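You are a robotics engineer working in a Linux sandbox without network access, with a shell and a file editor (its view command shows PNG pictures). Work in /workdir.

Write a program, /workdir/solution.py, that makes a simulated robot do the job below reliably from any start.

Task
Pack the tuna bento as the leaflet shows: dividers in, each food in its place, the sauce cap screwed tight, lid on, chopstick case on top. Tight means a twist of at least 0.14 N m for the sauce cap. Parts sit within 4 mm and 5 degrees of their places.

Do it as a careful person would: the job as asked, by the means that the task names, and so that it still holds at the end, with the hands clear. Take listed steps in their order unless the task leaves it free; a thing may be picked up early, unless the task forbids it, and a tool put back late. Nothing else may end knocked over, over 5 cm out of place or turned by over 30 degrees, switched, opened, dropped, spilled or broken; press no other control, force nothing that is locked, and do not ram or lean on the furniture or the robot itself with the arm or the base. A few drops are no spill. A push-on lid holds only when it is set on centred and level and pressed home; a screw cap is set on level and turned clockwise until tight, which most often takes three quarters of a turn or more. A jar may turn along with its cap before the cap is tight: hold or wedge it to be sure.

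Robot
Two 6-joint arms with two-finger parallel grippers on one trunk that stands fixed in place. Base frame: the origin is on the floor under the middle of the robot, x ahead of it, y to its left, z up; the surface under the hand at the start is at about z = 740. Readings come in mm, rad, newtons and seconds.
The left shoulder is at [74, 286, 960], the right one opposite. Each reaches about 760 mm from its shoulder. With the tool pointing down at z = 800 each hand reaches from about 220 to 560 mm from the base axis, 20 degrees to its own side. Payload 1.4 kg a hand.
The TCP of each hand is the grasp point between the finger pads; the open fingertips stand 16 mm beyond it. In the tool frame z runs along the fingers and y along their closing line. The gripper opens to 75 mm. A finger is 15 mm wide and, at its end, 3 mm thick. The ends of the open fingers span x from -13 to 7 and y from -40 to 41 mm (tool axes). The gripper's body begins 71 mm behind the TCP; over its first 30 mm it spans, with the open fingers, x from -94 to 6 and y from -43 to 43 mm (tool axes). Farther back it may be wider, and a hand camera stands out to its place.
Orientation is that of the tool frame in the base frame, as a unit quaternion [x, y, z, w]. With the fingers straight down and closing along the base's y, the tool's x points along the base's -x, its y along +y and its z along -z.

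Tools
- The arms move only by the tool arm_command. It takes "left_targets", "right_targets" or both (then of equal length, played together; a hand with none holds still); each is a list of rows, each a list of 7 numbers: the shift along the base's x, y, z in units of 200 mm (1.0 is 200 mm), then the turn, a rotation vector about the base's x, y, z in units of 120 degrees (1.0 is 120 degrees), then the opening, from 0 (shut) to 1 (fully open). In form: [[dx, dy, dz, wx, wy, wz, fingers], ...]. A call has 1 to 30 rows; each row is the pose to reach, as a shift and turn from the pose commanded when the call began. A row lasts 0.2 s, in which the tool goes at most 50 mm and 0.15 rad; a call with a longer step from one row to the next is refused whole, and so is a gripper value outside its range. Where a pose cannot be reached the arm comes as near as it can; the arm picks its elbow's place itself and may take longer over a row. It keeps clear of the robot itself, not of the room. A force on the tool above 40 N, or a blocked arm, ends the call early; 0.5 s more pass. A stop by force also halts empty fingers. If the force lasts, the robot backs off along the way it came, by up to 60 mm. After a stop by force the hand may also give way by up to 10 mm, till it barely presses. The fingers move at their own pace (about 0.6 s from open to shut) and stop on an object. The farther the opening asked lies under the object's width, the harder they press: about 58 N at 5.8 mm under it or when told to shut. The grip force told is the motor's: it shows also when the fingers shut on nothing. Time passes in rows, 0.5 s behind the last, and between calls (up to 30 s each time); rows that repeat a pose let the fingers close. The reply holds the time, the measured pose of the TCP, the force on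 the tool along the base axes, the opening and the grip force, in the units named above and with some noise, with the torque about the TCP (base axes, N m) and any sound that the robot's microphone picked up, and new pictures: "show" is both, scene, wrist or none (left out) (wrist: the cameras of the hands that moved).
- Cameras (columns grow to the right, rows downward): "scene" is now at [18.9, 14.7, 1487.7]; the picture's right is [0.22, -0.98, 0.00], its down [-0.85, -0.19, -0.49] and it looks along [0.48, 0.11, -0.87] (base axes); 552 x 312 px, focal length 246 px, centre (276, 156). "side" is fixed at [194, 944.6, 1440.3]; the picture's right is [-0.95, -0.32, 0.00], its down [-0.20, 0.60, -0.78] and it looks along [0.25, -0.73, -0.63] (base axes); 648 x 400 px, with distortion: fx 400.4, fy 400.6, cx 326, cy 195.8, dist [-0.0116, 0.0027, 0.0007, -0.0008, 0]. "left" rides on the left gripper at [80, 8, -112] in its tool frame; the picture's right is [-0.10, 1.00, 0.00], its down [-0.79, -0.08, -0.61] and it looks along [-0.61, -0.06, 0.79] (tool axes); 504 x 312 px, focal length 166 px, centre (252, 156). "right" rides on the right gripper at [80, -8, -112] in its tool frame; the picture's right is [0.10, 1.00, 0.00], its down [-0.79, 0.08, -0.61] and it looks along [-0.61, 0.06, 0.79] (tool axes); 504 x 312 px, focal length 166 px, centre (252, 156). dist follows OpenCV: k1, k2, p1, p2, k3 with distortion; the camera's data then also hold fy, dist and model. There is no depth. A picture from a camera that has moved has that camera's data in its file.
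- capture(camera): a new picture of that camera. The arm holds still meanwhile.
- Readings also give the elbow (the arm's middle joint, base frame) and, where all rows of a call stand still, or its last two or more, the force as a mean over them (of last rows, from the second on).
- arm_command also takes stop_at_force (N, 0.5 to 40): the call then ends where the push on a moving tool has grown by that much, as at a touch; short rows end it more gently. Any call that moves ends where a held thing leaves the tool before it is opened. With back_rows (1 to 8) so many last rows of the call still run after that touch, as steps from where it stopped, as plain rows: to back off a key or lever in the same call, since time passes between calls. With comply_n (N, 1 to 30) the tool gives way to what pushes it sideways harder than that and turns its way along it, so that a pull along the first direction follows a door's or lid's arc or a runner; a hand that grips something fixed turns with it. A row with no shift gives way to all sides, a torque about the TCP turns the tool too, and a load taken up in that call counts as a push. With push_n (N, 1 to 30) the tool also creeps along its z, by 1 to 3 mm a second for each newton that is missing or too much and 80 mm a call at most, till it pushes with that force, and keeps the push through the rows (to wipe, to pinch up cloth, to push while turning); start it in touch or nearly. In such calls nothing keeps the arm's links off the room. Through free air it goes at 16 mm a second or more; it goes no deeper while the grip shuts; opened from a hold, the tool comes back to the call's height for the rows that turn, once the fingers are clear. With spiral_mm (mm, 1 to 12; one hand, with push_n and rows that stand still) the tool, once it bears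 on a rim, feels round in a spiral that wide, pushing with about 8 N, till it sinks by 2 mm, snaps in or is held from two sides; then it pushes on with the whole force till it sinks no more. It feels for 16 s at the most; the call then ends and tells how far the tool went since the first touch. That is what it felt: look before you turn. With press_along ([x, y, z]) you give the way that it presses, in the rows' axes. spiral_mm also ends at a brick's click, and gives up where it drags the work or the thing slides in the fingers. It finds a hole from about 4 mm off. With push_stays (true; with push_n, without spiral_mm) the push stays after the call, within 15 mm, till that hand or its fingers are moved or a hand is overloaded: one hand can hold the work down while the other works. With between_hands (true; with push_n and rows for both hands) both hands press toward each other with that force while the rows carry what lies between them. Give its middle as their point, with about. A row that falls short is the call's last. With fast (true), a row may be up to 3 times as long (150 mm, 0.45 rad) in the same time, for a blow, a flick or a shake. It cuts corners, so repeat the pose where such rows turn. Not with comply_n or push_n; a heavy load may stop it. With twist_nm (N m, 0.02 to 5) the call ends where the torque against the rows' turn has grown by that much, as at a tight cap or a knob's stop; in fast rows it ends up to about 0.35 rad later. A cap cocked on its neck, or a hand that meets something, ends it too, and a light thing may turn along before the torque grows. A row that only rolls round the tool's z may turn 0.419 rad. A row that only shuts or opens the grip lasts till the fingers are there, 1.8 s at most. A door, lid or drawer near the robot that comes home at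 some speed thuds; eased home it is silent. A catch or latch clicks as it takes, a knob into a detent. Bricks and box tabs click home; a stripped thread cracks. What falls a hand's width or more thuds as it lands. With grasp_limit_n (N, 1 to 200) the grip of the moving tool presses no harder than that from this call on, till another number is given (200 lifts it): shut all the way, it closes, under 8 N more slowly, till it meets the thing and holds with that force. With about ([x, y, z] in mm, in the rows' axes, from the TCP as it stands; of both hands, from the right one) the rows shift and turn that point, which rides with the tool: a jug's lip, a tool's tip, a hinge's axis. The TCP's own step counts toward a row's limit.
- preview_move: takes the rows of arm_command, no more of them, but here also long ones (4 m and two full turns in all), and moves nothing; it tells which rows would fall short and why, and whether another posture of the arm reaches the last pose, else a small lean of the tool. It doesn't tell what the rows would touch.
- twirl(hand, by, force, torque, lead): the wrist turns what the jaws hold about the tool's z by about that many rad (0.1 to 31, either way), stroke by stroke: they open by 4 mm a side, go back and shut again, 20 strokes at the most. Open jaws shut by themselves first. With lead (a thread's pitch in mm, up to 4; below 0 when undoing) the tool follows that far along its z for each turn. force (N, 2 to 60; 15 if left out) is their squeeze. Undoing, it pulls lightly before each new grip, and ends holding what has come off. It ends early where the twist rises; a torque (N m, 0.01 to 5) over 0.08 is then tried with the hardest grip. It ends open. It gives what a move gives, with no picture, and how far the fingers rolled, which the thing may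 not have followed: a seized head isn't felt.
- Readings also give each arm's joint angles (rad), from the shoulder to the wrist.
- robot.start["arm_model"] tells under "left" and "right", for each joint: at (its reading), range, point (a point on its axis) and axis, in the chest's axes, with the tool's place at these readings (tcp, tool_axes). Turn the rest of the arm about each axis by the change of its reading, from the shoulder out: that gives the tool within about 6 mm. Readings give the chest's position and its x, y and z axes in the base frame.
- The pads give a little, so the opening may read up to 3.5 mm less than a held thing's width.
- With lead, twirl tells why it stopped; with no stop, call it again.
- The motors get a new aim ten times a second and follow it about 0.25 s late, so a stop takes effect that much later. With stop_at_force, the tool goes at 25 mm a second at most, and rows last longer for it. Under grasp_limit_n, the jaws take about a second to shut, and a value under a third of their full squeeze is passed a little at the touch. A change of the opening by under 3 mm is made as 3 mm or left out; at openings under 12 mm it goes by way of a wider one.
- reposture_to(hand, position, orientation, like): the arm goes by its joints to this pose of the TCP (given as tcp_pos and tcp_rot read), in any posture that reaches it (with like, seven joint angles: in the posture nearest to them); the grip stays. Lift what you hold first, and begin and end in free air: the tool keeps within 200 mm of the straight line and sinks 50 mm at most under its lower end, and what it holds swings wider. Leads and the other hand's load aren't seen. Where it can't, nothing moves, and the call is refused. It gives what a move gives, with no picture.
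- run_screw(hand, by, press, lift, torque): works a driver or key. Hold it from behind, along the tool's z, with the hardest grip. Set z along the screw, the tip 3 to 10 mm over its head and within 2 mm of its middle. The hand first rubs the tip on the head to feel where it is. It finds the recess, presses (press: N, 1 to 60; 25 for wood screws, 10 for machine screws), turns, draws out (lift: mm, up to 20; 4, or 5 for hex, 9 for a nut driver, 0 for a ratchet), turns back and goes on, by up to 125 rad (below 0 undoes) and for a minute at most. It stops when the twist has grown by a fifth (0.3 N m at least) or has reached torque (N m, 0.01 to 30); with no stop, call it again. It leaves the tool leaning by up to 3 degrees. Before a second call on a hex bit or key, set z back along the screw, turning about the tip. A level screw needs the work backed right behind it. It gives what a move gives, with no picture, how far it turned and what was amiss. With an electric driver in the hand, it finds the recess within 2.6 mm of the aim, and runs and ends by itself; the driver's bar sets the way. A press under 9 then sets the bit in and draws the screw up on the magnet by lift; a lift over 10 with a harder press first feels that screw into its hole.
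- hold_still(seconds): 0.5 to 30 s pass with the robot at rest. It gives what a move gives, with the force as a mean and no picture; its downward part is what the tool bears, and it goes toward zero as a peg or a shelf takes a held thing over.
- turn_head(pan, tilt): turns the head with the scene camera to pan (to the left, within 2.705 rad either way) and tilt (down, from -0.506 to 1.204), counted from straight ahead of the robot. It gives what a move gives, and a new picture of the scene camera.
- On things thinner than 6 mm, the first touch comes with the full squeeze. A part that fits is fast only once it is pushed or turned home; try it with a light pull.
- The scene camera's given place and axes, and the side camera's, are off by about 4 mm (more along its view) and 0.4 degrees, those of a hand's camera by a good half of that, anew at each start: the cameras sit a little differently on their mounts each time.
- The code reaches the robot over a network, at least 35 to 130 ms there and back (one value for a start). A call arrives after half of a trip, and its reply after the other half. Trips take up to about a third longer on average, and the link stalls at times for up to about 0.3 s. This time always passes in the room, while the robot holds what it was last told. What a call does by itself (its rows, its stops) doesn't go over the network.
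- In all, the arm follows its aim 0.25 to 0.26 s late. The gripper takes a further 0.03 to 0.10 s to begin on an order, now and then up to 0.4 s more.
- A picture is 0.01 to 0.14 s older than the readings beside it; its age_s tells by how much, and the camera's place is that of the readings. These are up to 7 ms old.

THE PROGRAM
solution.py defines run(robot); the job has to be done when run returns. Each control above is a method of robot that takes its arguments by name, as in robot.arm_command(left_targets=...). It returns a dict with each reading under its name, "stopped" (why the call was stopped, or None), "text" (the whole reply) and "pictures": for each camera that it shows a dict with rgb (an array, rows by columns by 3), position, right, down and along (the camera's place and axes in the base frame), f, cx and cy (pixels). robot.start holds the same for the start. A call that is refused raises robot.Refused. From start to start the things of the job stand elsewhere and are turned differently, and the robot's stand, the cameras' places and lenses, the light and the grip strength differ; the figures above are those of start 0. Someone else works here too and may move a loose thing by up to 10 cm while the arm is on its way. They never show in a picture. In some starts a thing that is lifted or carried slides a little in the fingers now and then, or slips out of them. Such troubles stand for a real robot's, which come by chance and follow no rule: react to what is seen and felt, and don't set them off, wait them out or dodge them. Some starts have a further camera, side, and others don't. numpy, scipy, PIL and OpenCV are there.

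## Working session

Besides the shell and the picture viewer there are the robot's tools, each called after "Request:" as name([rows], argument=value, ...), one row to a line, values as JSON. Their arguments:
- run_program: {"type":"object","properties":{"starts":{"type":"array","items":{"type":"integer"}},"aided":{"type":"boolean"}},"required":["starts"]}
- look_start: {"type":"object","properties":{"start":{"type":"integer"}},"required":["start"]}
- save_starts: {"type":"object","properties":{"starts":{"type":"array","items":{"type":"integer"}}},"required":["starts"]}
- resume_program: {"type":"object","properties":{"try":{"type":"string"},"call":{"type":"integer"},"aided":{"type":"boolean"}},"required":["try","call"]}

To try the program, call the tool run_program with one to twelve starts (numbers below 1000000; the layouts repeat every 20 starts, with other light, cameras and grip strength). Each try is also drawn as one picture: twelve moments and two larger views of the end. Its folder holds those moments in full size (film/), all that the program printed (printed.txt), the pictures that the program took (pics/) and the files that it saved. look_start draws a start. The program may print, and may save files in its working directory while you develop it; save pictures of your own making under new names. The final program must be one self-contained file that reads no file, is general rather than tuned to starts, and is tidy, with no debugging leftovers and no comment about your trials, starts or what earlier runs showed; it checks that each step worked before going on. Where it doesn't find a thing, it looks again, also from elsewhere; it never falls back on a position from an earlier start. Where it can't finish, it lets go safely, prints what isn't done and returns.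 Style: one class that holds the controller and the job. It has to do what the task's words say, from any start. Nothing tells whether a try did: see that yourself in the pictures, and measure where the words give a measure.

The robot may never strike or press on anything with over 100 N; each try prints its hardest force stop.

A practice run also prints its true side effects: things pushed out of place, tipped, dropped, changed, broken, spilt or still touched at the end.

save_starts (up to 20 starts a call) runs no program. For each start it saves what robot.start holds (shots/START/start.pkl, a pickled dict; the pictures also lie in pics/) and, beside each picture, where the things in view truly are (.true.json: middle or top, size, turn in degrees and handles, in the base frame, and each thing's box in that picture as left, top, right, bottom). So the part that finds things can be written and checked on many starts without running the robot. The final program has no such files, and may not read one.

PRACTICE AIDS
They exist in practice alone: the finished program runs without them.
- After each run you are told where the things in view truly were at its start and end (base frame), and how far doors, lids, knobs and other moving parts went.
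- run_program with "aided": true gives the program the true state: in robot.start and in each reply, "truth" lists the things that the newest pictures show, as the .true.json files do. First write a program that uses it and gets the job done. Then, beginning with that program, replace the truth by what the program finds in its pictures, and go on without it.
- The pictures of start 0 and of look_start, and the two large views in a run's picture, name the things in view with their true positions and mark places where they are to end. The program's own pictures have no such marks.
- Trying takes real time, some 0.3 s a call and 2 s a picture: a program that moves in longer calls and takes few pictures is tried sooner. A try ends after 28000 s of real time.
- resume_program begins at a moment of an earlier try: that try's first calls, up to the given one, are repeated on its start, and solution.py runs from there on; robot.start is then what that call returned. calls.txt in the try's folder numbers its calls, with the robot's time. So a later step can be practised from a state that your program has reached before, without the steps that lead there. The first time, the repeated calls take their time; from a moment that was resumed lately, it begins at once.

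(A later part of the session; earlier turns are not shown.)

View /workdir/runs/066_start707/film.png

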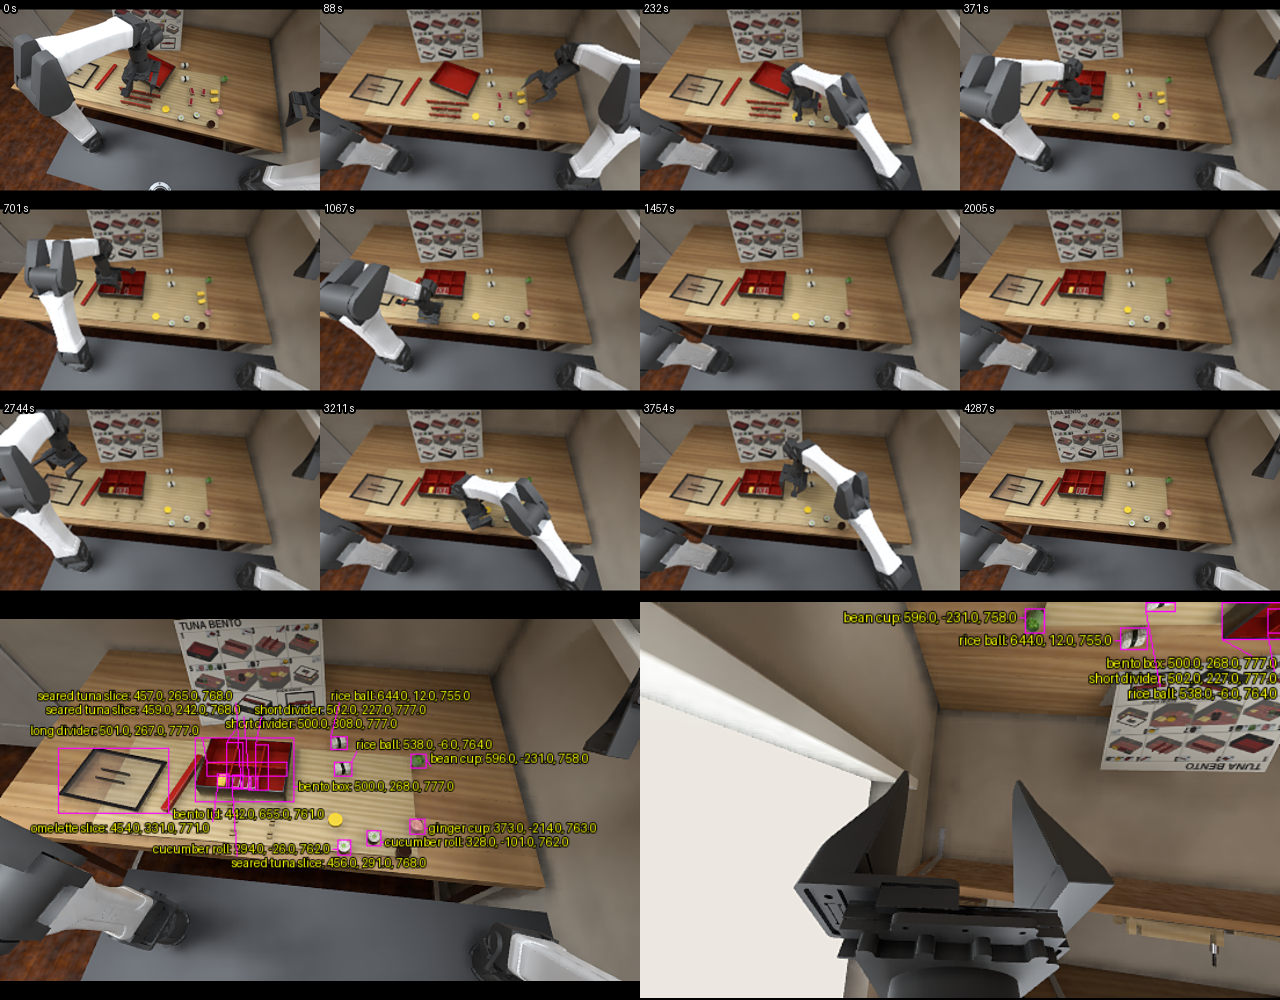

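```bash
cd /workdir; head -5 runs/066_start707/calls.txt | cut -c1-250; grep -n -i "stop" runs/066_start707/calls.txt | cut -c1-220 | head -40; ls src; wc -l src/*
```

```text
1 0.8 s reposture_to
2 5.4 s arm_command
3 6.2 s reposture_to
4 9.2 s arm_command
5 10.3 s turn_head
00_head.py
05_arm.py
10_shapes.py
15_vision.py
16_room.py
17_match.py
18_grips.py
20_class.py
25_track.py
27_find.py
30_plan.py
35_hands.py
40_job.py
90_run.py
    75 src/00_head.py
   108 src/05_arm.py
   163 src/10_shapes.py
   305 src/15_vision.py
    55 src/16_room.py
   106 src/17_match.py
    96 src/18_grips.py
   179 src/20_class.py
   174 src/25_track.py
   304 src/27_find.py
   137 src/30_plan.py
   421 src/35_hands.py
   643 src/40_job.py
     4 src/90_run.py
  2770 total
```

```bash
cd /workdir; awk '$2>930 && $2<1330' runs/066_start707/calls.txt | awk '{printf "%s:%s:%s ", $1,$2,substr($4,1,3)}' | fold -w 220 | head -40; ls runs/066_start707/pics | head -8; cat runs/066_start707/pics/$(ls runs/066_start707/pics | grep left.json | sed -n 50p)
```

```text
618:930.4:arm 619:931.5:arm 620:932.3:arm 621:932.4:cap 622:934.0:arm 623:934.1:cap 624:935.3:arm 625:936.5:arm 626:937.6:arm 627:938.8:arm 628:939.9:arm 629:941.1:arm 630:941.9:arm 631:941.9:cap 632:943.9:arm 633:946.2:
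arm 634:946.3:cap 635:951.8:arm 636:951.9:cap 637:956.4:arm 638:956.5:cap 639:962.4:arm 640:962.4:cap 641:969.1:arm 642:970.3:arm 643:970.3:cap 644:974.3:arm 645:974.4:cap 646:981.0:arm 647:981.8:arm 648:981.8:cap 649:98
4.3:arm 650:990.9:arm 651:993.1:arm 652:993.1:cap 653:994.8:arm 654:994.9:cap 655:996.1:arm 656:997.3:arm 657:998.4:arm 658:999.6:arm 659:1000.7:arm 660:1001.9:arm 661:1002.6:arm 662:1002.7:cap 663:1003.9:arm 664:1005.1:
arm 665:1006.2:arm 666:1007.4:arm 667:1008.5:arm 668:1009.7:arm 669:1010.5:arm 670:1010.5:cap 671:1011.8:arm 672:1012.9:arm 673:1014.1:arm 674:1015.2:arm 675:1016.4:arm 676:1017.6:arm 677:1018.3:arm 678:1018.4:cap 679:10
20.0:arm 680:1020.1:cap 681:1021.3:arm 682:1022.5:arm 683:1023.2:arm 684:1023.3:cap 685:1024.5:arm 686:1025.5:arm 687:1026.8:arm 688:1028.0:arm 689:1028.9:arm 690:1030.1:arm 691:1031.2:arm 692:1033.2:arm 693:1039.3:arm 6
94:1039.3:cap 695:1041.3:arm 696:1042.5:arm 697:1043.6:arm 698:1044.4:arm 699:1045.8:arm 700:1047.1:arm 701:1049.1:arm 702:1049.1:cap 703:1050.8:arm 704:1055.2:arm 705:1055.3:cap 706:1057.1:arm 707:1057.2:cap 708:1058.4:
arm 709:1059.1:arm 710:1059.2:cap 711:1060.8:arm 712:1060.9:cap 713:1062.1:arm 714:1063.2:arm 715:1064.4:arm 716:1065.5:arm 717:1066.7:arm 718:1067.4:arm 719:1067.5:cap 720:1069.5:arm 721:1071.8:arm 722:1071.9:cap 723:10
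74.6:arm 724:1074.6:cap 725:1076.6:arm 726:1080.7:arm 727:1080.7:cap 728:1082.6:arm 729:1082.6:cap 730:1083.9:arm 731:1085.0:arm 732:1086.2:arm 733:1087.3:arm 734:1088.1:arm 735:1088.1:cap 736:1089.8:arm 737:1089.8:cap 7
38:1091.9:arm 739:1092.8:arm 740:1094.2:arm 741:1095.3:arm 742:1096.3:arm 743:1097.6:arm 744:1098.8:arm 745:1099.7:arm 746:1100.9:arm 747:1102.0:arm 748:1103.0:arm 749:1104.2:arm 750:1105.7:arm 751:1106.7:arm 752:1108.0:
arm 753:1109.2:arm 754:1110.1:arm 755:1111.5:arm 756:1112.6:arm 757:1113.6:arm 758:1114.9:arm 759:1116.1:arm 760:1117.0:arm 761:1118.4:arm 762:1119.5:arm 763:1120.5:arm 764:1121.8:arm 765:1123.0:arm 766:1124.0:arm 767:11
25.3:arm 768:1126.7:arm 769:1128.6:arm 770:1130.8:arm 771:1130.8:cap 772:1135.7:arm 773:1135.8:cap 774:1137.8:arm 775:1143.0:arm 776:1143.0:cap 777:1144.9:arm 778:1145.0:cap 779:1146.6:arm 780:1146.6:cap 781:1147.9:arm 7
82:1149.0:arm 783:1149.8:arm 784:1149.8:cap 785:1151.9:arm 786:1152.8:arm 787:1154.2:arm 788:1155.3:arm 789:1156.3:arm 790:1157.6:arm 791:1158.8:arm 792:1159.8:arm 793:1161.1:arm 794:1162.2:arm 795:1163.2:arm 796:1164.5:
arm 797:1165.7:arm 798:1166.7:arm 799:1168.0:arm 800:1169.2:arm 801:1170.1:arm 802:1171.5:arm 803:1172.6:arm 804:1173.6:arm 805:1174.9:arm 806:1176.1:arm 807:1177.0:arm 808:1178.2:arm 809:1179.8:arm 810:1180.7:arm 811:11
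81.8:arm 812:1183.0:arm 813:1184.0:arm 814:1185.1:arm 815:1186.5:arm 816:1188.4:arm 817:1191.1:arm 818:1191.2:cap 819:1194.9:arm 820:1194.9:cap 821:1199.6:arm 822:1199.6:cap 823:1203.5:arm 824:1203.5:cap 825:1206.4:arm 8
26:1206.5:cap 827:1210.7:arm 828:1210.8:cap 829:1215.1:arm 830:1215.1:cap 831:1220.6:arm 832:1220.6:cap 833:1223.7:arm 834:1223.7:cap 835:1228.2:arm 836:1228.3:cap 837:1231.8:arm 838:1231.9:cap 839:1235.0:arm 840:1235.0:
cap 841:1238.9:arm 842:1244.8:arm 843:1244.9:cap 844:1247.8:arm 845:1247.9:cap 846:1251.8:arm 847:1251.8:cap 848:1258.5:arm 849:1259.8:arm 850:1259.9:cap 851:1265.3:arm 852:1265.3:cap 853:1271.4:arm 854:1275.0:arm 855:12
75.0:cap 856:1278.7:arm 857:1278.8:cap 858:1280.8:arm 859:1284.0:arm 860:1284.0:cap 861:1285.8:arm 862:1285.9:cap 863:1287.1:arm 864:1288.3:arm 865:1288.3:cap 866:1289.9:arm 867:1290.0:cap 868:1292.0:arm 869:1293.0:arm 8
70:1294.3:arm 871:1295.5:arm 872:1296.4:arm 873:1297.8:arm 874:1298.9:arm 875:1299.9:arm 876:1301.2:arm 877:1302.4:arm 878:1303.3:arm 879:1304.7:arm 880:1305.8:arm 881:1306.8:arm 882:1308.1:arm 883:1309.1:arm 884:1310.0:
arm 885:1311.2:arm 886:1312.3:arm 887:1313.3:arm 888:1314.7:arm 889:1315.8:arm 890:1316.8:arm 891:1318.1:arm 892:1319.2:arm 893:1320.2:arm 894:1321.5:arm 895:1322.7:arm 896:1324.1:arm 897:1326.0:arm 898:1328.3:arm 899:13
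28.4:cap 000_left.json
000_left.png
000_right.json
000_right.png
000_scene.json
000_scene.png
000_side.json
000_side.png
{"position": [502.0, 295.9, 942.4], "right": [0.8823, -0.4708, -0.0084], "down": [-0.3722, -0.7084, 0.5998], "along": [-0.2883, -0.526, -0.8002], "f": 166.2, "cx": 252.0, "cy": 156.0, "age_s": 0.043}
```

```bash
cd /workdir; cat src/35_hands.py
```

```text
    def set_room(self, rack):
        """The board, the table, the leaflet and the wall, by the pose of the long divider's place in the rack."""
        rack = shift(*rack[:2, 3], BOARD_Z + 17) @ turn(2, yaw_of(rack))
        self.board = rack @ shift(57.6, 0, -22)
        self.floors = [(self.board, BOARD_HALF, 0), (shift(0, 0, TABLE_Z - 50), np.array([2e3, 2e3, 50]), 0)]
        self.leaflet = (rack @ shift(278, 50, -27) @ turn(1, 28 * DEG) @ shift(10, 0, 165),
                        np.array([10.0, 285, 140]), 0)
        self.fixtures = [self.leaflet, (rack @ shift(0, -800, 0), np.array([900.0, 100, 900]), 0),
                         (shift(0, 0, 700), np.array([165.0, 480, 195]), 0)]
        self.fixtures += [(rack @ shift(x, y, -12), np.array([8.0, 7, 5]), 0)
                          for x, span in ((0, 70), (-38, 49), (-76, 49)) for y in (-span, span)]
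        self.fixtures += [(shift(x, y, 900), np.array([radius, radius, height]), radius)
                          for x, y, radius, height in ((60, 300, 75.0, 140), (60, -300, 75.0, 140), (0, 0, 60.0, 700))]

    # ------------------------------------------------------------ choosing grips and spots

    def crowding(self, tools, widths, thing):
        """How hard it is for the open hand to get to these poses round the thing, and the best openings for it."""
        slack, balls = np.array([[1.5], [4], [7], [10]]), hand_points(0)
        openings = np.minimum(widths + 2 * slack + np.zeros(len(tools)), 75)
        ways = backed(tools, np.array([0, 8, 20, 36])[:, None, None])
        gaps = (distances(carry(ways, opened(balls, openings)), self.solids([thing])) - balls[:, 3]).min(0)
        costs = (0.3 * (5 - gaps.min(-1)).clip(0) + 0.4 * (2.5 - gaps.min(-1)).clip(0)
                 + 0.12 * (15 - gaps[..., -len(BODY_POINTS):].min(-1)).clip(0))
        costs = np.where(np.minimum.accumulate(gaps.min(-1)) > 0.5, costs + 0.08 * (10 - slack), np.inf)[1:]
        return costs.min(0), openings[1 + costs.argmin(0), np.arange(len(tools))]

    def rough_draws(self, hand, thing, anchors, figures):
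        """Seeks grips that come at the thing askew, for where it lies at the end of the arm's reach."""
        low = np.array([-0.85, -0.42, -0.55, -1, 0] if thing.shape.small else [-0.7, 0, -0.26, 0, 0])
        high = np.array([1.25, 0.42, 0.55, 1, 1] if thing.shape.small else [0.9, 0, 0.26, 0, 0])
        rows, draws = self.rng.integers(len(anchors), size=4000), self.rng.uniform(low, high, (4000, 5))
        pose, balls, solids = self.where(thing), hand_points(0, 30), self.solids([thing])
        for step in (0.15, 0.1, 0.06, 0.04, 0.025, 0.015, 0.01):
            poses, _, costs = grip_poses(anchors[rows], figures[rows], draws)
            tools = pose @ poses
            q = self.rough_joints(hand, tools)
            short = norm((forward(hand, inverse(hand, tools)) - tools)[:, :3, 3], axis=1)
            points = carry(tools, opened(balls, figures[rows, 0] + 14))
            gap, margin = (distances(points, solids) - balls[:, 3]).min(1), joint_margin(q)
            costs += 0.5 * short + stretch(q) + 4 * (0.3 - margin).clip(0) + 50 * (0.12 - margin).clip(0)
            costs += 0.4 * (5 - gap).clip(0) + (2.5 - gap).clip(0)
            best = np.argsort(costs)[:100]
            rows, draws = np.tile(rows[best], 15), np.tile(draws[best], (15, 1))
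            draws[100:] = (draws[100:] + step * (high - low) * self.rng.standard_normal((1400, 5))).clip(low, high)
        return rows[:300], draws[:300]

    def grips(self, hand, thing, rough):
        """The grips that this hand can take on the thing, about in the order of their cost."""
        if thing.holder in SIDE:
            if thing.holder == hand:
                yield SimpleNamespace(held=inv(thing.pose), width=self.arms[hand].width, least=0, cost=0)
            return
        pose = self.where(thing)
        anchors, figures = handles(thing.kind, pose)
        rows, pitch = grid(np.arange(len(anchors)), PITCHES)
        draws = np.c_[pitch, np.zeros((len(rows), 4))]
        if rough:
            rows, draws = map(np.concatenate, zip((rows, draws), self.rough_draws(hand, thing, anchors, figures)))
        poses, held, least = grip_poses(anchors[rows], figures[rows], draws)
        least += self.awkwardness(hand, pose @ poses) + 2.5 * thing.ambiguous * (figures[rows, 0] > 40)
        least[np.isinf(self.awkwardness(hand, backed(pose @ poses, HOVER)))] = np.inf
        for failed in thing.shunned:
            least += 1.5 * (norm(untwist(inv(failed) @ pose @ poses) / [20, 20, 20, 0.5, 0.5, 0.5], axis=1) < 1)
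        order = np.argsort(least)[:np.isfinite(least).sum()]
        for first in range(0, len(order), 50):
            some = order[first:first + 50]
            widths = figures[rows[some], 0] + 3 * np.rint(5 * abs(draws[some, 1]))
            costs, openings = self.crowding(pose @ poses[some], widths, thing)
            costs[joint_margin(self.joints_for(hand, pose @ poses[some])) < 0.01] = np.inf
            for k, cost, opening in zip(some, costs, openings):
                if np.isfinite(cost):
                    yield SimpleNamespace(pose=poses[k], held=held[k], width=figures[rows[k], 0], opening=opening,
                                          least=least[k], cost=least[k] + cost)

    def plan(self, hand, thing, goals, rough=False, bound=np.inf):
        """The cheapest way to take the thing and set it down at one of the poses that goals(grip) offers."""
        best, worst = None, 50 if thing.holder == hand and not thing.shape.small else np.inf
        for grip in islice(self.grips(hand, thing, rough), 600):
            if grip.least >= bound:
                break
            poses, costs = goals(grip)
            tools = poses @ grip.held
            costs = costs + grip.cost + self.awkwardness(hand, tools)
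            some = np.argsort(costs)[:min(8, (costs < bound).sum())]
            if len(some):
                costs = (costs[some] + self.crowding(tools[some], grip.width, thing)[0].clip(0, worst)
                         + 0.3 * self.awkwardness(hand, shift(z=HOVER) @ tools[some]))
                if costs.min() < bound:
                    bound = costs.min()
                    best = SimpleNamespace(hand=hand, grip=grip, goal=poses[some[costs.argmin()]], cost=bound)
        return best

    def seats(self, thing):
        """The goals that put the thing in its place in the box.  The cap also has to be turned there."""
        poses = self.where(self.box) @ thing.place @ turn(2, np.arange(0, 2 * np.pi, thing.shape.period or np.pi / 12))
        free, rate = (0.11, 35) if thing.kind in CAPPED else (0.3 if thing.shape.period else 0.15, 8)

        def goals(grip):
            cramped = thing is self.cap and max(14 - (self.awkwardness('left', poses @ grip.held) < 1).sum(), 0)
            return poses, rate * max(tilt_of(grip.held @ FLIP) - free, 0) + 0.45 * cramped

        return goals

    def stands(self, thing, up):
        """The goals that stand a small thing on the board for the left hand, with this axis of it upward.
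        Chance has a say once such a move has been of no use."""
        spots = carry(self.board, np.c_[tuple(grid(np.arange(-138, 139, 12), np.arange(-410, 411, 12), [5]))])
        room = distances(spots + [0, 0, 6], self.solids([thing], floor=False))
        costs = (norm(spots[:, :2] - [60, 300], axis=1) - 400).clip(0) / 60 + (48 - room).clip(0) / 8
        costs += (55 - distances(spots, [(self.where(self.box), self.box.shape.half + 20, 0)])).clip(0) / 10
        costs = np.where(room > 32, costs, np.inf)
        if thing.holder != 'left':
            costs += (norm(spots[:, :2] - [60, -300], axis=1) - 440).clip(0) / 80
        chosen = []
        while len(chosen) < 14 and np.isfinite(costs.min()):
            chosen.append(np.r_[spots[costs.argmin()], costs.min()])
            costs[norm(spots - chosen[-1][:3], axis=1) < 35] = np.inf
        x, y, z, costs = np.reshape(chosen, (-1, 4)).T[..., None]
        heading, incline, pitch = grid(np.arange(18) * np.pi / 9, [0, -0.3, 0.3][:3 if thing.ambiguous else 1], PITCHES)
        tools, corners = turn(2, heading) @ turn(0, incline) @ turn(1, pitch) @ FLIP, corner_points(thing.shape)
        costs = costs + abs(incline) + (thing.tries > 1) * self.rng.uniform(0, 3, (len(costs), len(tools)))

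        def goals(grip):
            turns = tools @ inv(grip.held)
            turns[:, :3, 3] = 0
            lean = np.arccos((turns[:, 2, :3] @ up).clip(-1, 1))
            some = lean < np.where(incline, 0.15, 0.42)
            poses = shift(x, y, z - carry(turns[some], corners)[..., 2].min(1)) @ turns[some]
            return poses.reshape(-1, 4, 4), (costs + 6 * lean)[:, some].ravel()

        return goals

    def flat_poses(self, thing, ys):
        """Poses in which a large thing lies level with the board, about the left arm."""
        x, y, yaw = grid(np.arange(-175, 171, 15), ys, np.arange(12) * np.pi / 12)
        return self.board @ shift(x, y, 5 + thing.shape.half[2]) @ turn(2, yaw)

    def footprint(self, thing, poses):
        x, y, z = thing.shape.half
        return carry(poses, np.c_[tuple(grid(np.linspace(-x, x, 13), np.linspace(-y, y, int(y / 10) + 2), [7 - z]))])

    def sidings(self, thing, taken, gone=()):
        """Poses in which the lid or the case lies safely out of the way, and their costs.  taken holds further
        things with the poses that they are to have; those that are gone don't count where they are now."""
        poses = self.flat_poses(thing, np.arange(-150, 640, 15))
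        far = norm(poses[:, :2, 3] - [60, 300], axis=1)
        corners = carry(poses, corner_points(thing.shape, 999))
        local, beyond = carry(inv(self.board), corners), self.beyond_board(corners).max(1)
        on_table = (local[..., 1].min(1) > BOARD_HALF[1] + 8) & (local[..., 1].max(1) < 730)
        on_board = (beyond < -4) | (self.beyond_board(poses[:, :3, 3]) < -45)
        costs = (far - 450).clip(0) / 60 + 0.7 * (on_board & (beyond > 0))
        poses[on_table, 2, 3] += TABLE_Z - BOARD_Z
        keep = (on_table & (local[..., 0].min(1) > -178) | on_board) & (far < 620)
        solids = self.solids([thing, *gone], floor=False) + [(pose, other.shape.half, 0) for other, pose in taken]
        room = distances(self.footprint(thing, poses[keep]), solids).min(1)
        return poses[keep][room > 12], (costs[keep] + (30 - room).clip(0) / 12)[room > 12]

    def clearing(self, berth, things):
        """What it costs to get these things out of the way of a box at this pose, and where they would go."""
        cost, taken = 0, [(self.box, berth)]
        for k, thing in enumerate(things):
            poses, costs = self.sidings(thing, taken, things[:k])
            if not len(poses):
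                return np.inf, taken
            cost, taken = cost + costs.min(), taken + [(thing, poses[costs.argmin()])]
        return cost, taken

    def box_costs(self, poses):
        """How hard it would be for the left hand to fill a box at these poses."""
        u, v, heading = np.array([(u, v, heading) for v in (-43, 43) for u, heading in (
            (-99, 0), (-63, np.pi), (63, 0), (99, np.pi))]).T
        tools = poses[:, None, None] @ shift(u, v) @ turn(2, heading) @ turn(1, np.array([[0], [0.2], [-0.2]])) @ FLIP
        costs = self.awkwardness('left', tools) + [[0], [0.5], [0.5]]
        across = poses[:, None, None] @ shift([-40, 40], 0, 13) @ turn(2, np.array([[1], [-1]]) * np.pi / 2) @ FLIP
        costs = np.c_[costs.min(1), self.awkwardness('left', across).min(1)].clip(0, 8)
        return 2 * costs.mean(1) + costs.max(1)

    # ------------------------------------------------------------ taking and setting down

    def confirm(self, view, thing):
        """Observes the thing, allowing for a small shift if it isn't where it was."""
        if self.observe(view, thing):
            return True
        before, size = self.cov.copy(), thing.shape.half.max()
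        if thing.holder in SIDE:
            self.cov[np.ix_(thing.rows, thing.rows)] += 25 * self.arms[thing.holder].sliding
        else:
            flat = (thing.shape.small
                    or self.beyond_board(carry(self.where(thing), corner_points(thing.shape, 60))).max() < 0)
            self.loosen(thing, 5, *(0, 0) if flat else (2, 2 / size), 4 / size)
        if self.observe(view, thing):
            return True
        self.cov = before
        return False

    def mistrust(self, thing):
        """Something is amiss at this thing: it is to be looked at anew, and so is what may have got next to it."""
        for other in self.known():
            near = norm((self.where(other) - self.where(thing))[:3, 3]) < 150
            other.doubtful = other.doubtful or other is thing or near and other.shape.small and other.holder is None

    def obscure(self, thing, hand):
        """A red divider doesn't show against the box's red lining, and the fingers hide too much of a held food."""
        if thing.kind.endswith('divider'):
            return self.in_box(carry(self.where(thing), corner_points(thing.shape, 60))).any()
        return thing.holder == hand and thing.shape.small and thing.kind not in CAPPED

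    def look(self, hand, needed=(), others=()):
        """Takes a picture in which the needed things have to be seen; the others are observed if they show."""
        view = self.picture(hand)
        for thing in others:
            if self.obscure(thing, hand):
                continue
            if thing.holder == hand or self.shown(view, thing) > 0.4:
                self.confirm(view, thing)
        for thing in needed:
            if not self.confirm(view, thing):
                thing.doubtful = True
                raise RuntimeError(f'the {thing.kind} is not where it was')
        return view

    def look_round(self, view, point, without):
        """Checks on the small things near this point."""
        for thing in self.known(without):
            loose = thing.holder not in SIDE and (not thing.seated or thing is self.pot)
            if thing.shape.small and loose and norm(self.where(thing)[:2, 3] - point[:2]) < 85:
                if self.shown(view, thing) > 0.85 and not self.confirm(view, thing) and thing.holder is None:
                    thing.doubtful = True

    def aim(self, hand, target, watch, tolerance=FINE, looks=3):
        """Brings the tool to target(), looking anew at the watched things after each move."""
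        self.look(hand, others=watch)
        for _ in range(looks):
            if abs(self.miss(hand, target()) / tolerance).max() < 1.2:
                break
            self.settle(hand, target(), tolerance)
            self.look(hand, others=watch)

    def reach(self, hand, tool, opening=None):
        self.use(hand)
        if not self.travel(hand, self.joints_for(hand, tool), opening):
            raise RuntimeError(f'the {hand} hand finds no free way')

    def approach(self, hand, tool, speed=50):
        if not self.slide(hand, tool, speed):
            raise RuntimeError(f'the {hand} hand was stopped on its way')

    def withdraw(self, hand, distance=HOVER):
        """Draws the hand up.  At the end of its reach it goes partly along its fingers, or leans outward."""
        tool = self.tool(hand)
        axis = np.cross(unit(tool[:3, 3] - [60, 300 * SIDE[hand], tool[2, 3]]), [0, 0, 1]) @ tool[:3, :3]
        for lean in (0, 0.08, 0.16, 0.25, 0.4):
            for goal in (backed(tool, distance), backed(tool, distance / 2) @ shift(z=-distance / 2)):
                if self.slide(hand, goal @ twist(np.r_[0, 0, 0, lean * axis])):
                    return

    def fingers(self, hand, opening, rows=3, **options):
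        arm = self.arms[hand]
        if arm.command is None:
            self.regain_command(hand)
        self.play(hand, [arm.command] * rows, opening, **options)
        return arm.width

    def nip(self, hand, grip):
        """Closes on a tender food and returns its width, or 0.  A bare touch is tried again.

        Under a force limit the fingers close in steps of 3 mm, the last of which may pass the limit.  So they
        begin at an opening that was set without the limit, and from which the steps end just under the food's width.
        """
        arm, opening = self.arms[hand], grip.width - 1.2
        for _ in range(10):
            for rows in (1, 2):
                self.fingers(hand, opening, rows, grasp_limit_n=1)
                if arm.squeeze > (1.2 if arm.width < opening + 0.75 else 2.3):
                    return arm.width
            opening = min(opening, arm.width - 1.2)
            self.fingers(hand, min(opening + 9.2, grip.opening))
        return 0

    def grasp(self, hand, thing, grip):
        """Closes on the thing; its pose is from now on kept in the tool's frame."""
        arm, askew = self.arms[hand], abs(untwist(inv(grip.pose) @ grip.held)[3:])
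        width = (self.nip(hand, grip) if thing.kind in TENDER
                 else self.fingers(hand, 0, grasp_limit_n=SQUEEZE.get(thing.kind, SOFT_SQUEEZE)))
        give = 5 if thing.kind in SQUEEZE else 9
        if not max(grip.width - give, 0.8) < width < grip.width + 3.5 + 25 * askew.sum():
            self.fingers(hand, grip.opening)
            self.mistrust(thing)
            raise RuntimeError(f'the fingers did not close on the {thing.kind} as they should')
        slip = untwist(inv(self.tool(hand)) @ self.where(thing) @ grip.pose) * [1, 0, 1, 0, 1, 0]
        pose = twist(slip) @ inv(grip.held)
        lever = np.eye(6)
        lever[:3, 3:] = np.cross(pose[:3, 3], np.eye(3))
        lever = np.kron(np.eye(2), pose[:3, :3].T) @ lever
        size = max(thing.shape.half.max(), 25)
        wobble = np.array([0.5 / size + 0.005, 1.2 / size, 0.3 / size]) + 0.7 * askew
        cov, arm.sliding = (lever @ np.diag(np.square(spreads)) @ lever.T
                            for spreads in ([0.8, 0.4, 0.9, *wobble], [0.4, 0.1, 1.0, 0.002, 0.9 / size, 0.002]))
        for each in (cov, arm.sliding) * (not thing.shape.period):
            each[5], each[:, 5] = 0, 0
        self.assume(thing, self.tool(hand) @ pose, cov, hand)
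        arm.hold = max(0.55 * grip.width if grip.width > 10 else 0, 0.7)
        if thing.kind == 'rice ball' and askew.sum() >= 0.1:
            thing.ambiguous = True
        if thing.ambiguous and grip.width < 40:
            self.gauge(thing, grip, askew.sum() < 0.1)
        thing.tumbled = thing.doubtful = thing.seated = False
        thing.shunned, thing.misses = [], 0

    def gauge(self, thing, grip, straight_on):
        """A thing that looks the same on its side is then narrower between the pads.  One that is held by its
        corners is wider; it is taken to be rolled a little, so that it gets set down off that edge."""
        arm, roll = self.arms[thing.holder], np.eye(4)
        width = arm.width + 0.25 * arm.squeeze
        if width > 2 * thing.shape.half[0] + 2:
            roll = turn(1, 0.3)
        elif straight_on:
            thing.ambiguous = False
            roll = turn(1, np.pi / 2 * ((width < NARROW[thing.kind]) != (grip.width < NARROW[thing.kind])))
        axes, cov = np.kron(np.eye(2), roll[:3, :3]), self.cov[np.ix_(thing.rows, thing.rows)]
        self.assume(thing, self.where(thing) @ roll, axes.T @ cov @ axes, thing.holder)
        arm.sliding = axes.T @ arm.sliding @ axes

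    def find_end(self, hand, divider):
        """Looks straight down on a divider's end, which tells where it is along its length."""
        eye = (inv(self.where(divider)) @ self.tool(hand) @ CAMERA_MOUNT[hand])[0, 3]
        way = self.where(divider)[:3, 0] * (np.sign(eye) * (divider.shape.half[0] + 8) - eye)
        self.slide(hand, shift(*way) @ self.tool(hand))
        view = self.look(hand, [divider])
        off = lengthwise(view, divider.shape, inv(self.camera(view)) @ self.where(divider))
        if abs(off) > 2:
            divider.pose = divider.pose @ shift(off)
            self.cov[divider.rows[0], divider.rows[0]] += 6

    def take(self, thing, way):
        """Comes down on the thing and closes the fingers on it."""
        hand, grip = way.hand, way.grip
        at = lambda up: backed(self.where(thing) @ grip.pose, up)
        by_box = (thing is not self.box
                  and distances(at(0)[:3, 3], [(self.where(self.box), self.box.shape.half, 0)]) < 59)
        watch = [self.box] * bool(by_box) + [thing]
        if thing.kind in TENDER:
            self.fingers(hand, 75, 1, grasp_limit_n=200)
        self.reach(hand, at(HOVER), grip.opening)
        fresh, self.examined = self.examined is thing, None
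        view = self.look(hand, [thing] * (not fresh), watch if fresh else watch[:-1])
        self.look_round(view, self.where(thing)[:3, 3], [thing])
        if thing in self.dividers and not fallen(thing.kind, self.where(thing)):
            self.find_end(hand, thing)
        if np.isinf(self.crowding(at(0)[None], grip.width, thing)[0] + self.awkwardness(hand, at(0))):
            raise RuntimeError(f'the {thing.kind} has to be taken another way')
        thing.shunned.append(at(0))
        top = carry(self.where(thing), corner_points(thing.shape))[:, 2].max()
        near = min(top + 7 - (at(0) @ [0, 0, 16, 1])[2], HOVER - 10)
        self.approach(hand, at(near))
        self.aim(hand, lambda: at(near), watch, FINE * max(1, (grip.opening - grip.width) / 9))
        self.approach(hand, at(0), 40)
        self.aim(hand, lambda: at(0), watch, FINE * 1.3, 1)
        if norm(self.miss(hand, at(0))[:3]) > 6:
            self.mistrust(thing)
            raise RuntimeError(f'the fingers do not get round the {thing.kind}')
        thing.origin = self.where(thing)
        self.grasp(hand, thing, grip)

    def pick(self, thing, way):
        if thing.holder != way.hand:
            self.take(thing, way)
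            self.withdraw(way.hand, HOVER + 25 * (thing is self.box))
            self.arms[way.hand].lifted = self.tool(way.hand)
            if not self.obscure(thing, way.hand):
                self.look_at_load(way.hand)

    def look_at_load(self, hand, needed=()):
        """Things may slide in the fingers on the way: sees anew how the held one lies."""
        thing = self.held(hand)
        self.cov[np.ix_(thing.rows, thing.rows)] += self.arms[hand].sliding
        return self.look(hand, needed, [thing])

    def over(self, hand, goal, holder, up):
        """The tool's pose that holds its load this far over a goal, given in the holder's frame."""
        return self.frame(holder) @ shift(z=up) @ goal @ inv(self.held(hand).pose)

    def release(self, hand, goal, holder, sideways):
        """Lets go of the load, which is taken to come to rest level at about the goal, and draws back."""
        thing, arm = self.held(hand), self.arms[hand]
        cost, opening = self.crowding(self.tool(hand)[None] @ shift(z=-2), arm.width, thing)
        goal, size = self.frame(holder) @ goal, thing.shape.half.max()
        level, height = levelled(thing.shape, goal)
        pose = shift(*self.where(thing)[:2, 3], carry(goal, corner_points(thing.shape))[:, 2].min() + height)
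        pose = pose @ turn(2, yaw_of(self.where(thing) @ inv(goal))) @ shift(*-level[:3, 3]) @ level
        spread = self.spread(thing, pose, sideways, 0.5, min(0.6 / size, 0.01), sideways / size)
        self.assume(thing, pose, spread, holder)
        if holder == 'box':
            self.loosen(self.box, 0.5, 0, 0, 0.004)
        self.fingers(hand, opening[0] if np.isfinite(cost[0]) else arm.width + 7)
        self.withdraw(hand)

    def set_down(self, hand, goal):
        """Sets the load down on the board or the table."""
        thing = self.held(hand)
        self.reach(hand, self.over(hand, goal, None, HOVER + 25 * (thing is self.box)))
        self.take_bearings(self.look_at_load(hand))
        if thing is self.box:
            goal = shift(*0.7 * (goal - self.where(thing))[:2, 3]) @ goal
        self.approach(hand, self.over(hand, goal, None, 8))
        if thing is not self.box:
            self.settle(hand, self.over(hand, goal, None, 8), FINE * [3, 3, 1.3, 3, 3, 3])
        self.approach(hand, self.over(hand, goal, None, -3 * (thing is self.box)), 25)
        self.leave(hand, goal)

    def leave(self, hand, goal):
        """Lets go of the load on the board or the table, and sees that it stays there."""
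        thing = self.held(hand)
        self.release(hand, goal, None, 4)
        if not thing.shape.small:
            pose = self.where(thing)
            self.assume(thing, *self.resting(thing, pose, levelled(thing.shape, pose)[1])[0])
        thing.doubtful = thing.tumbled = not self.confirm(self.picture(hand), thing)
```

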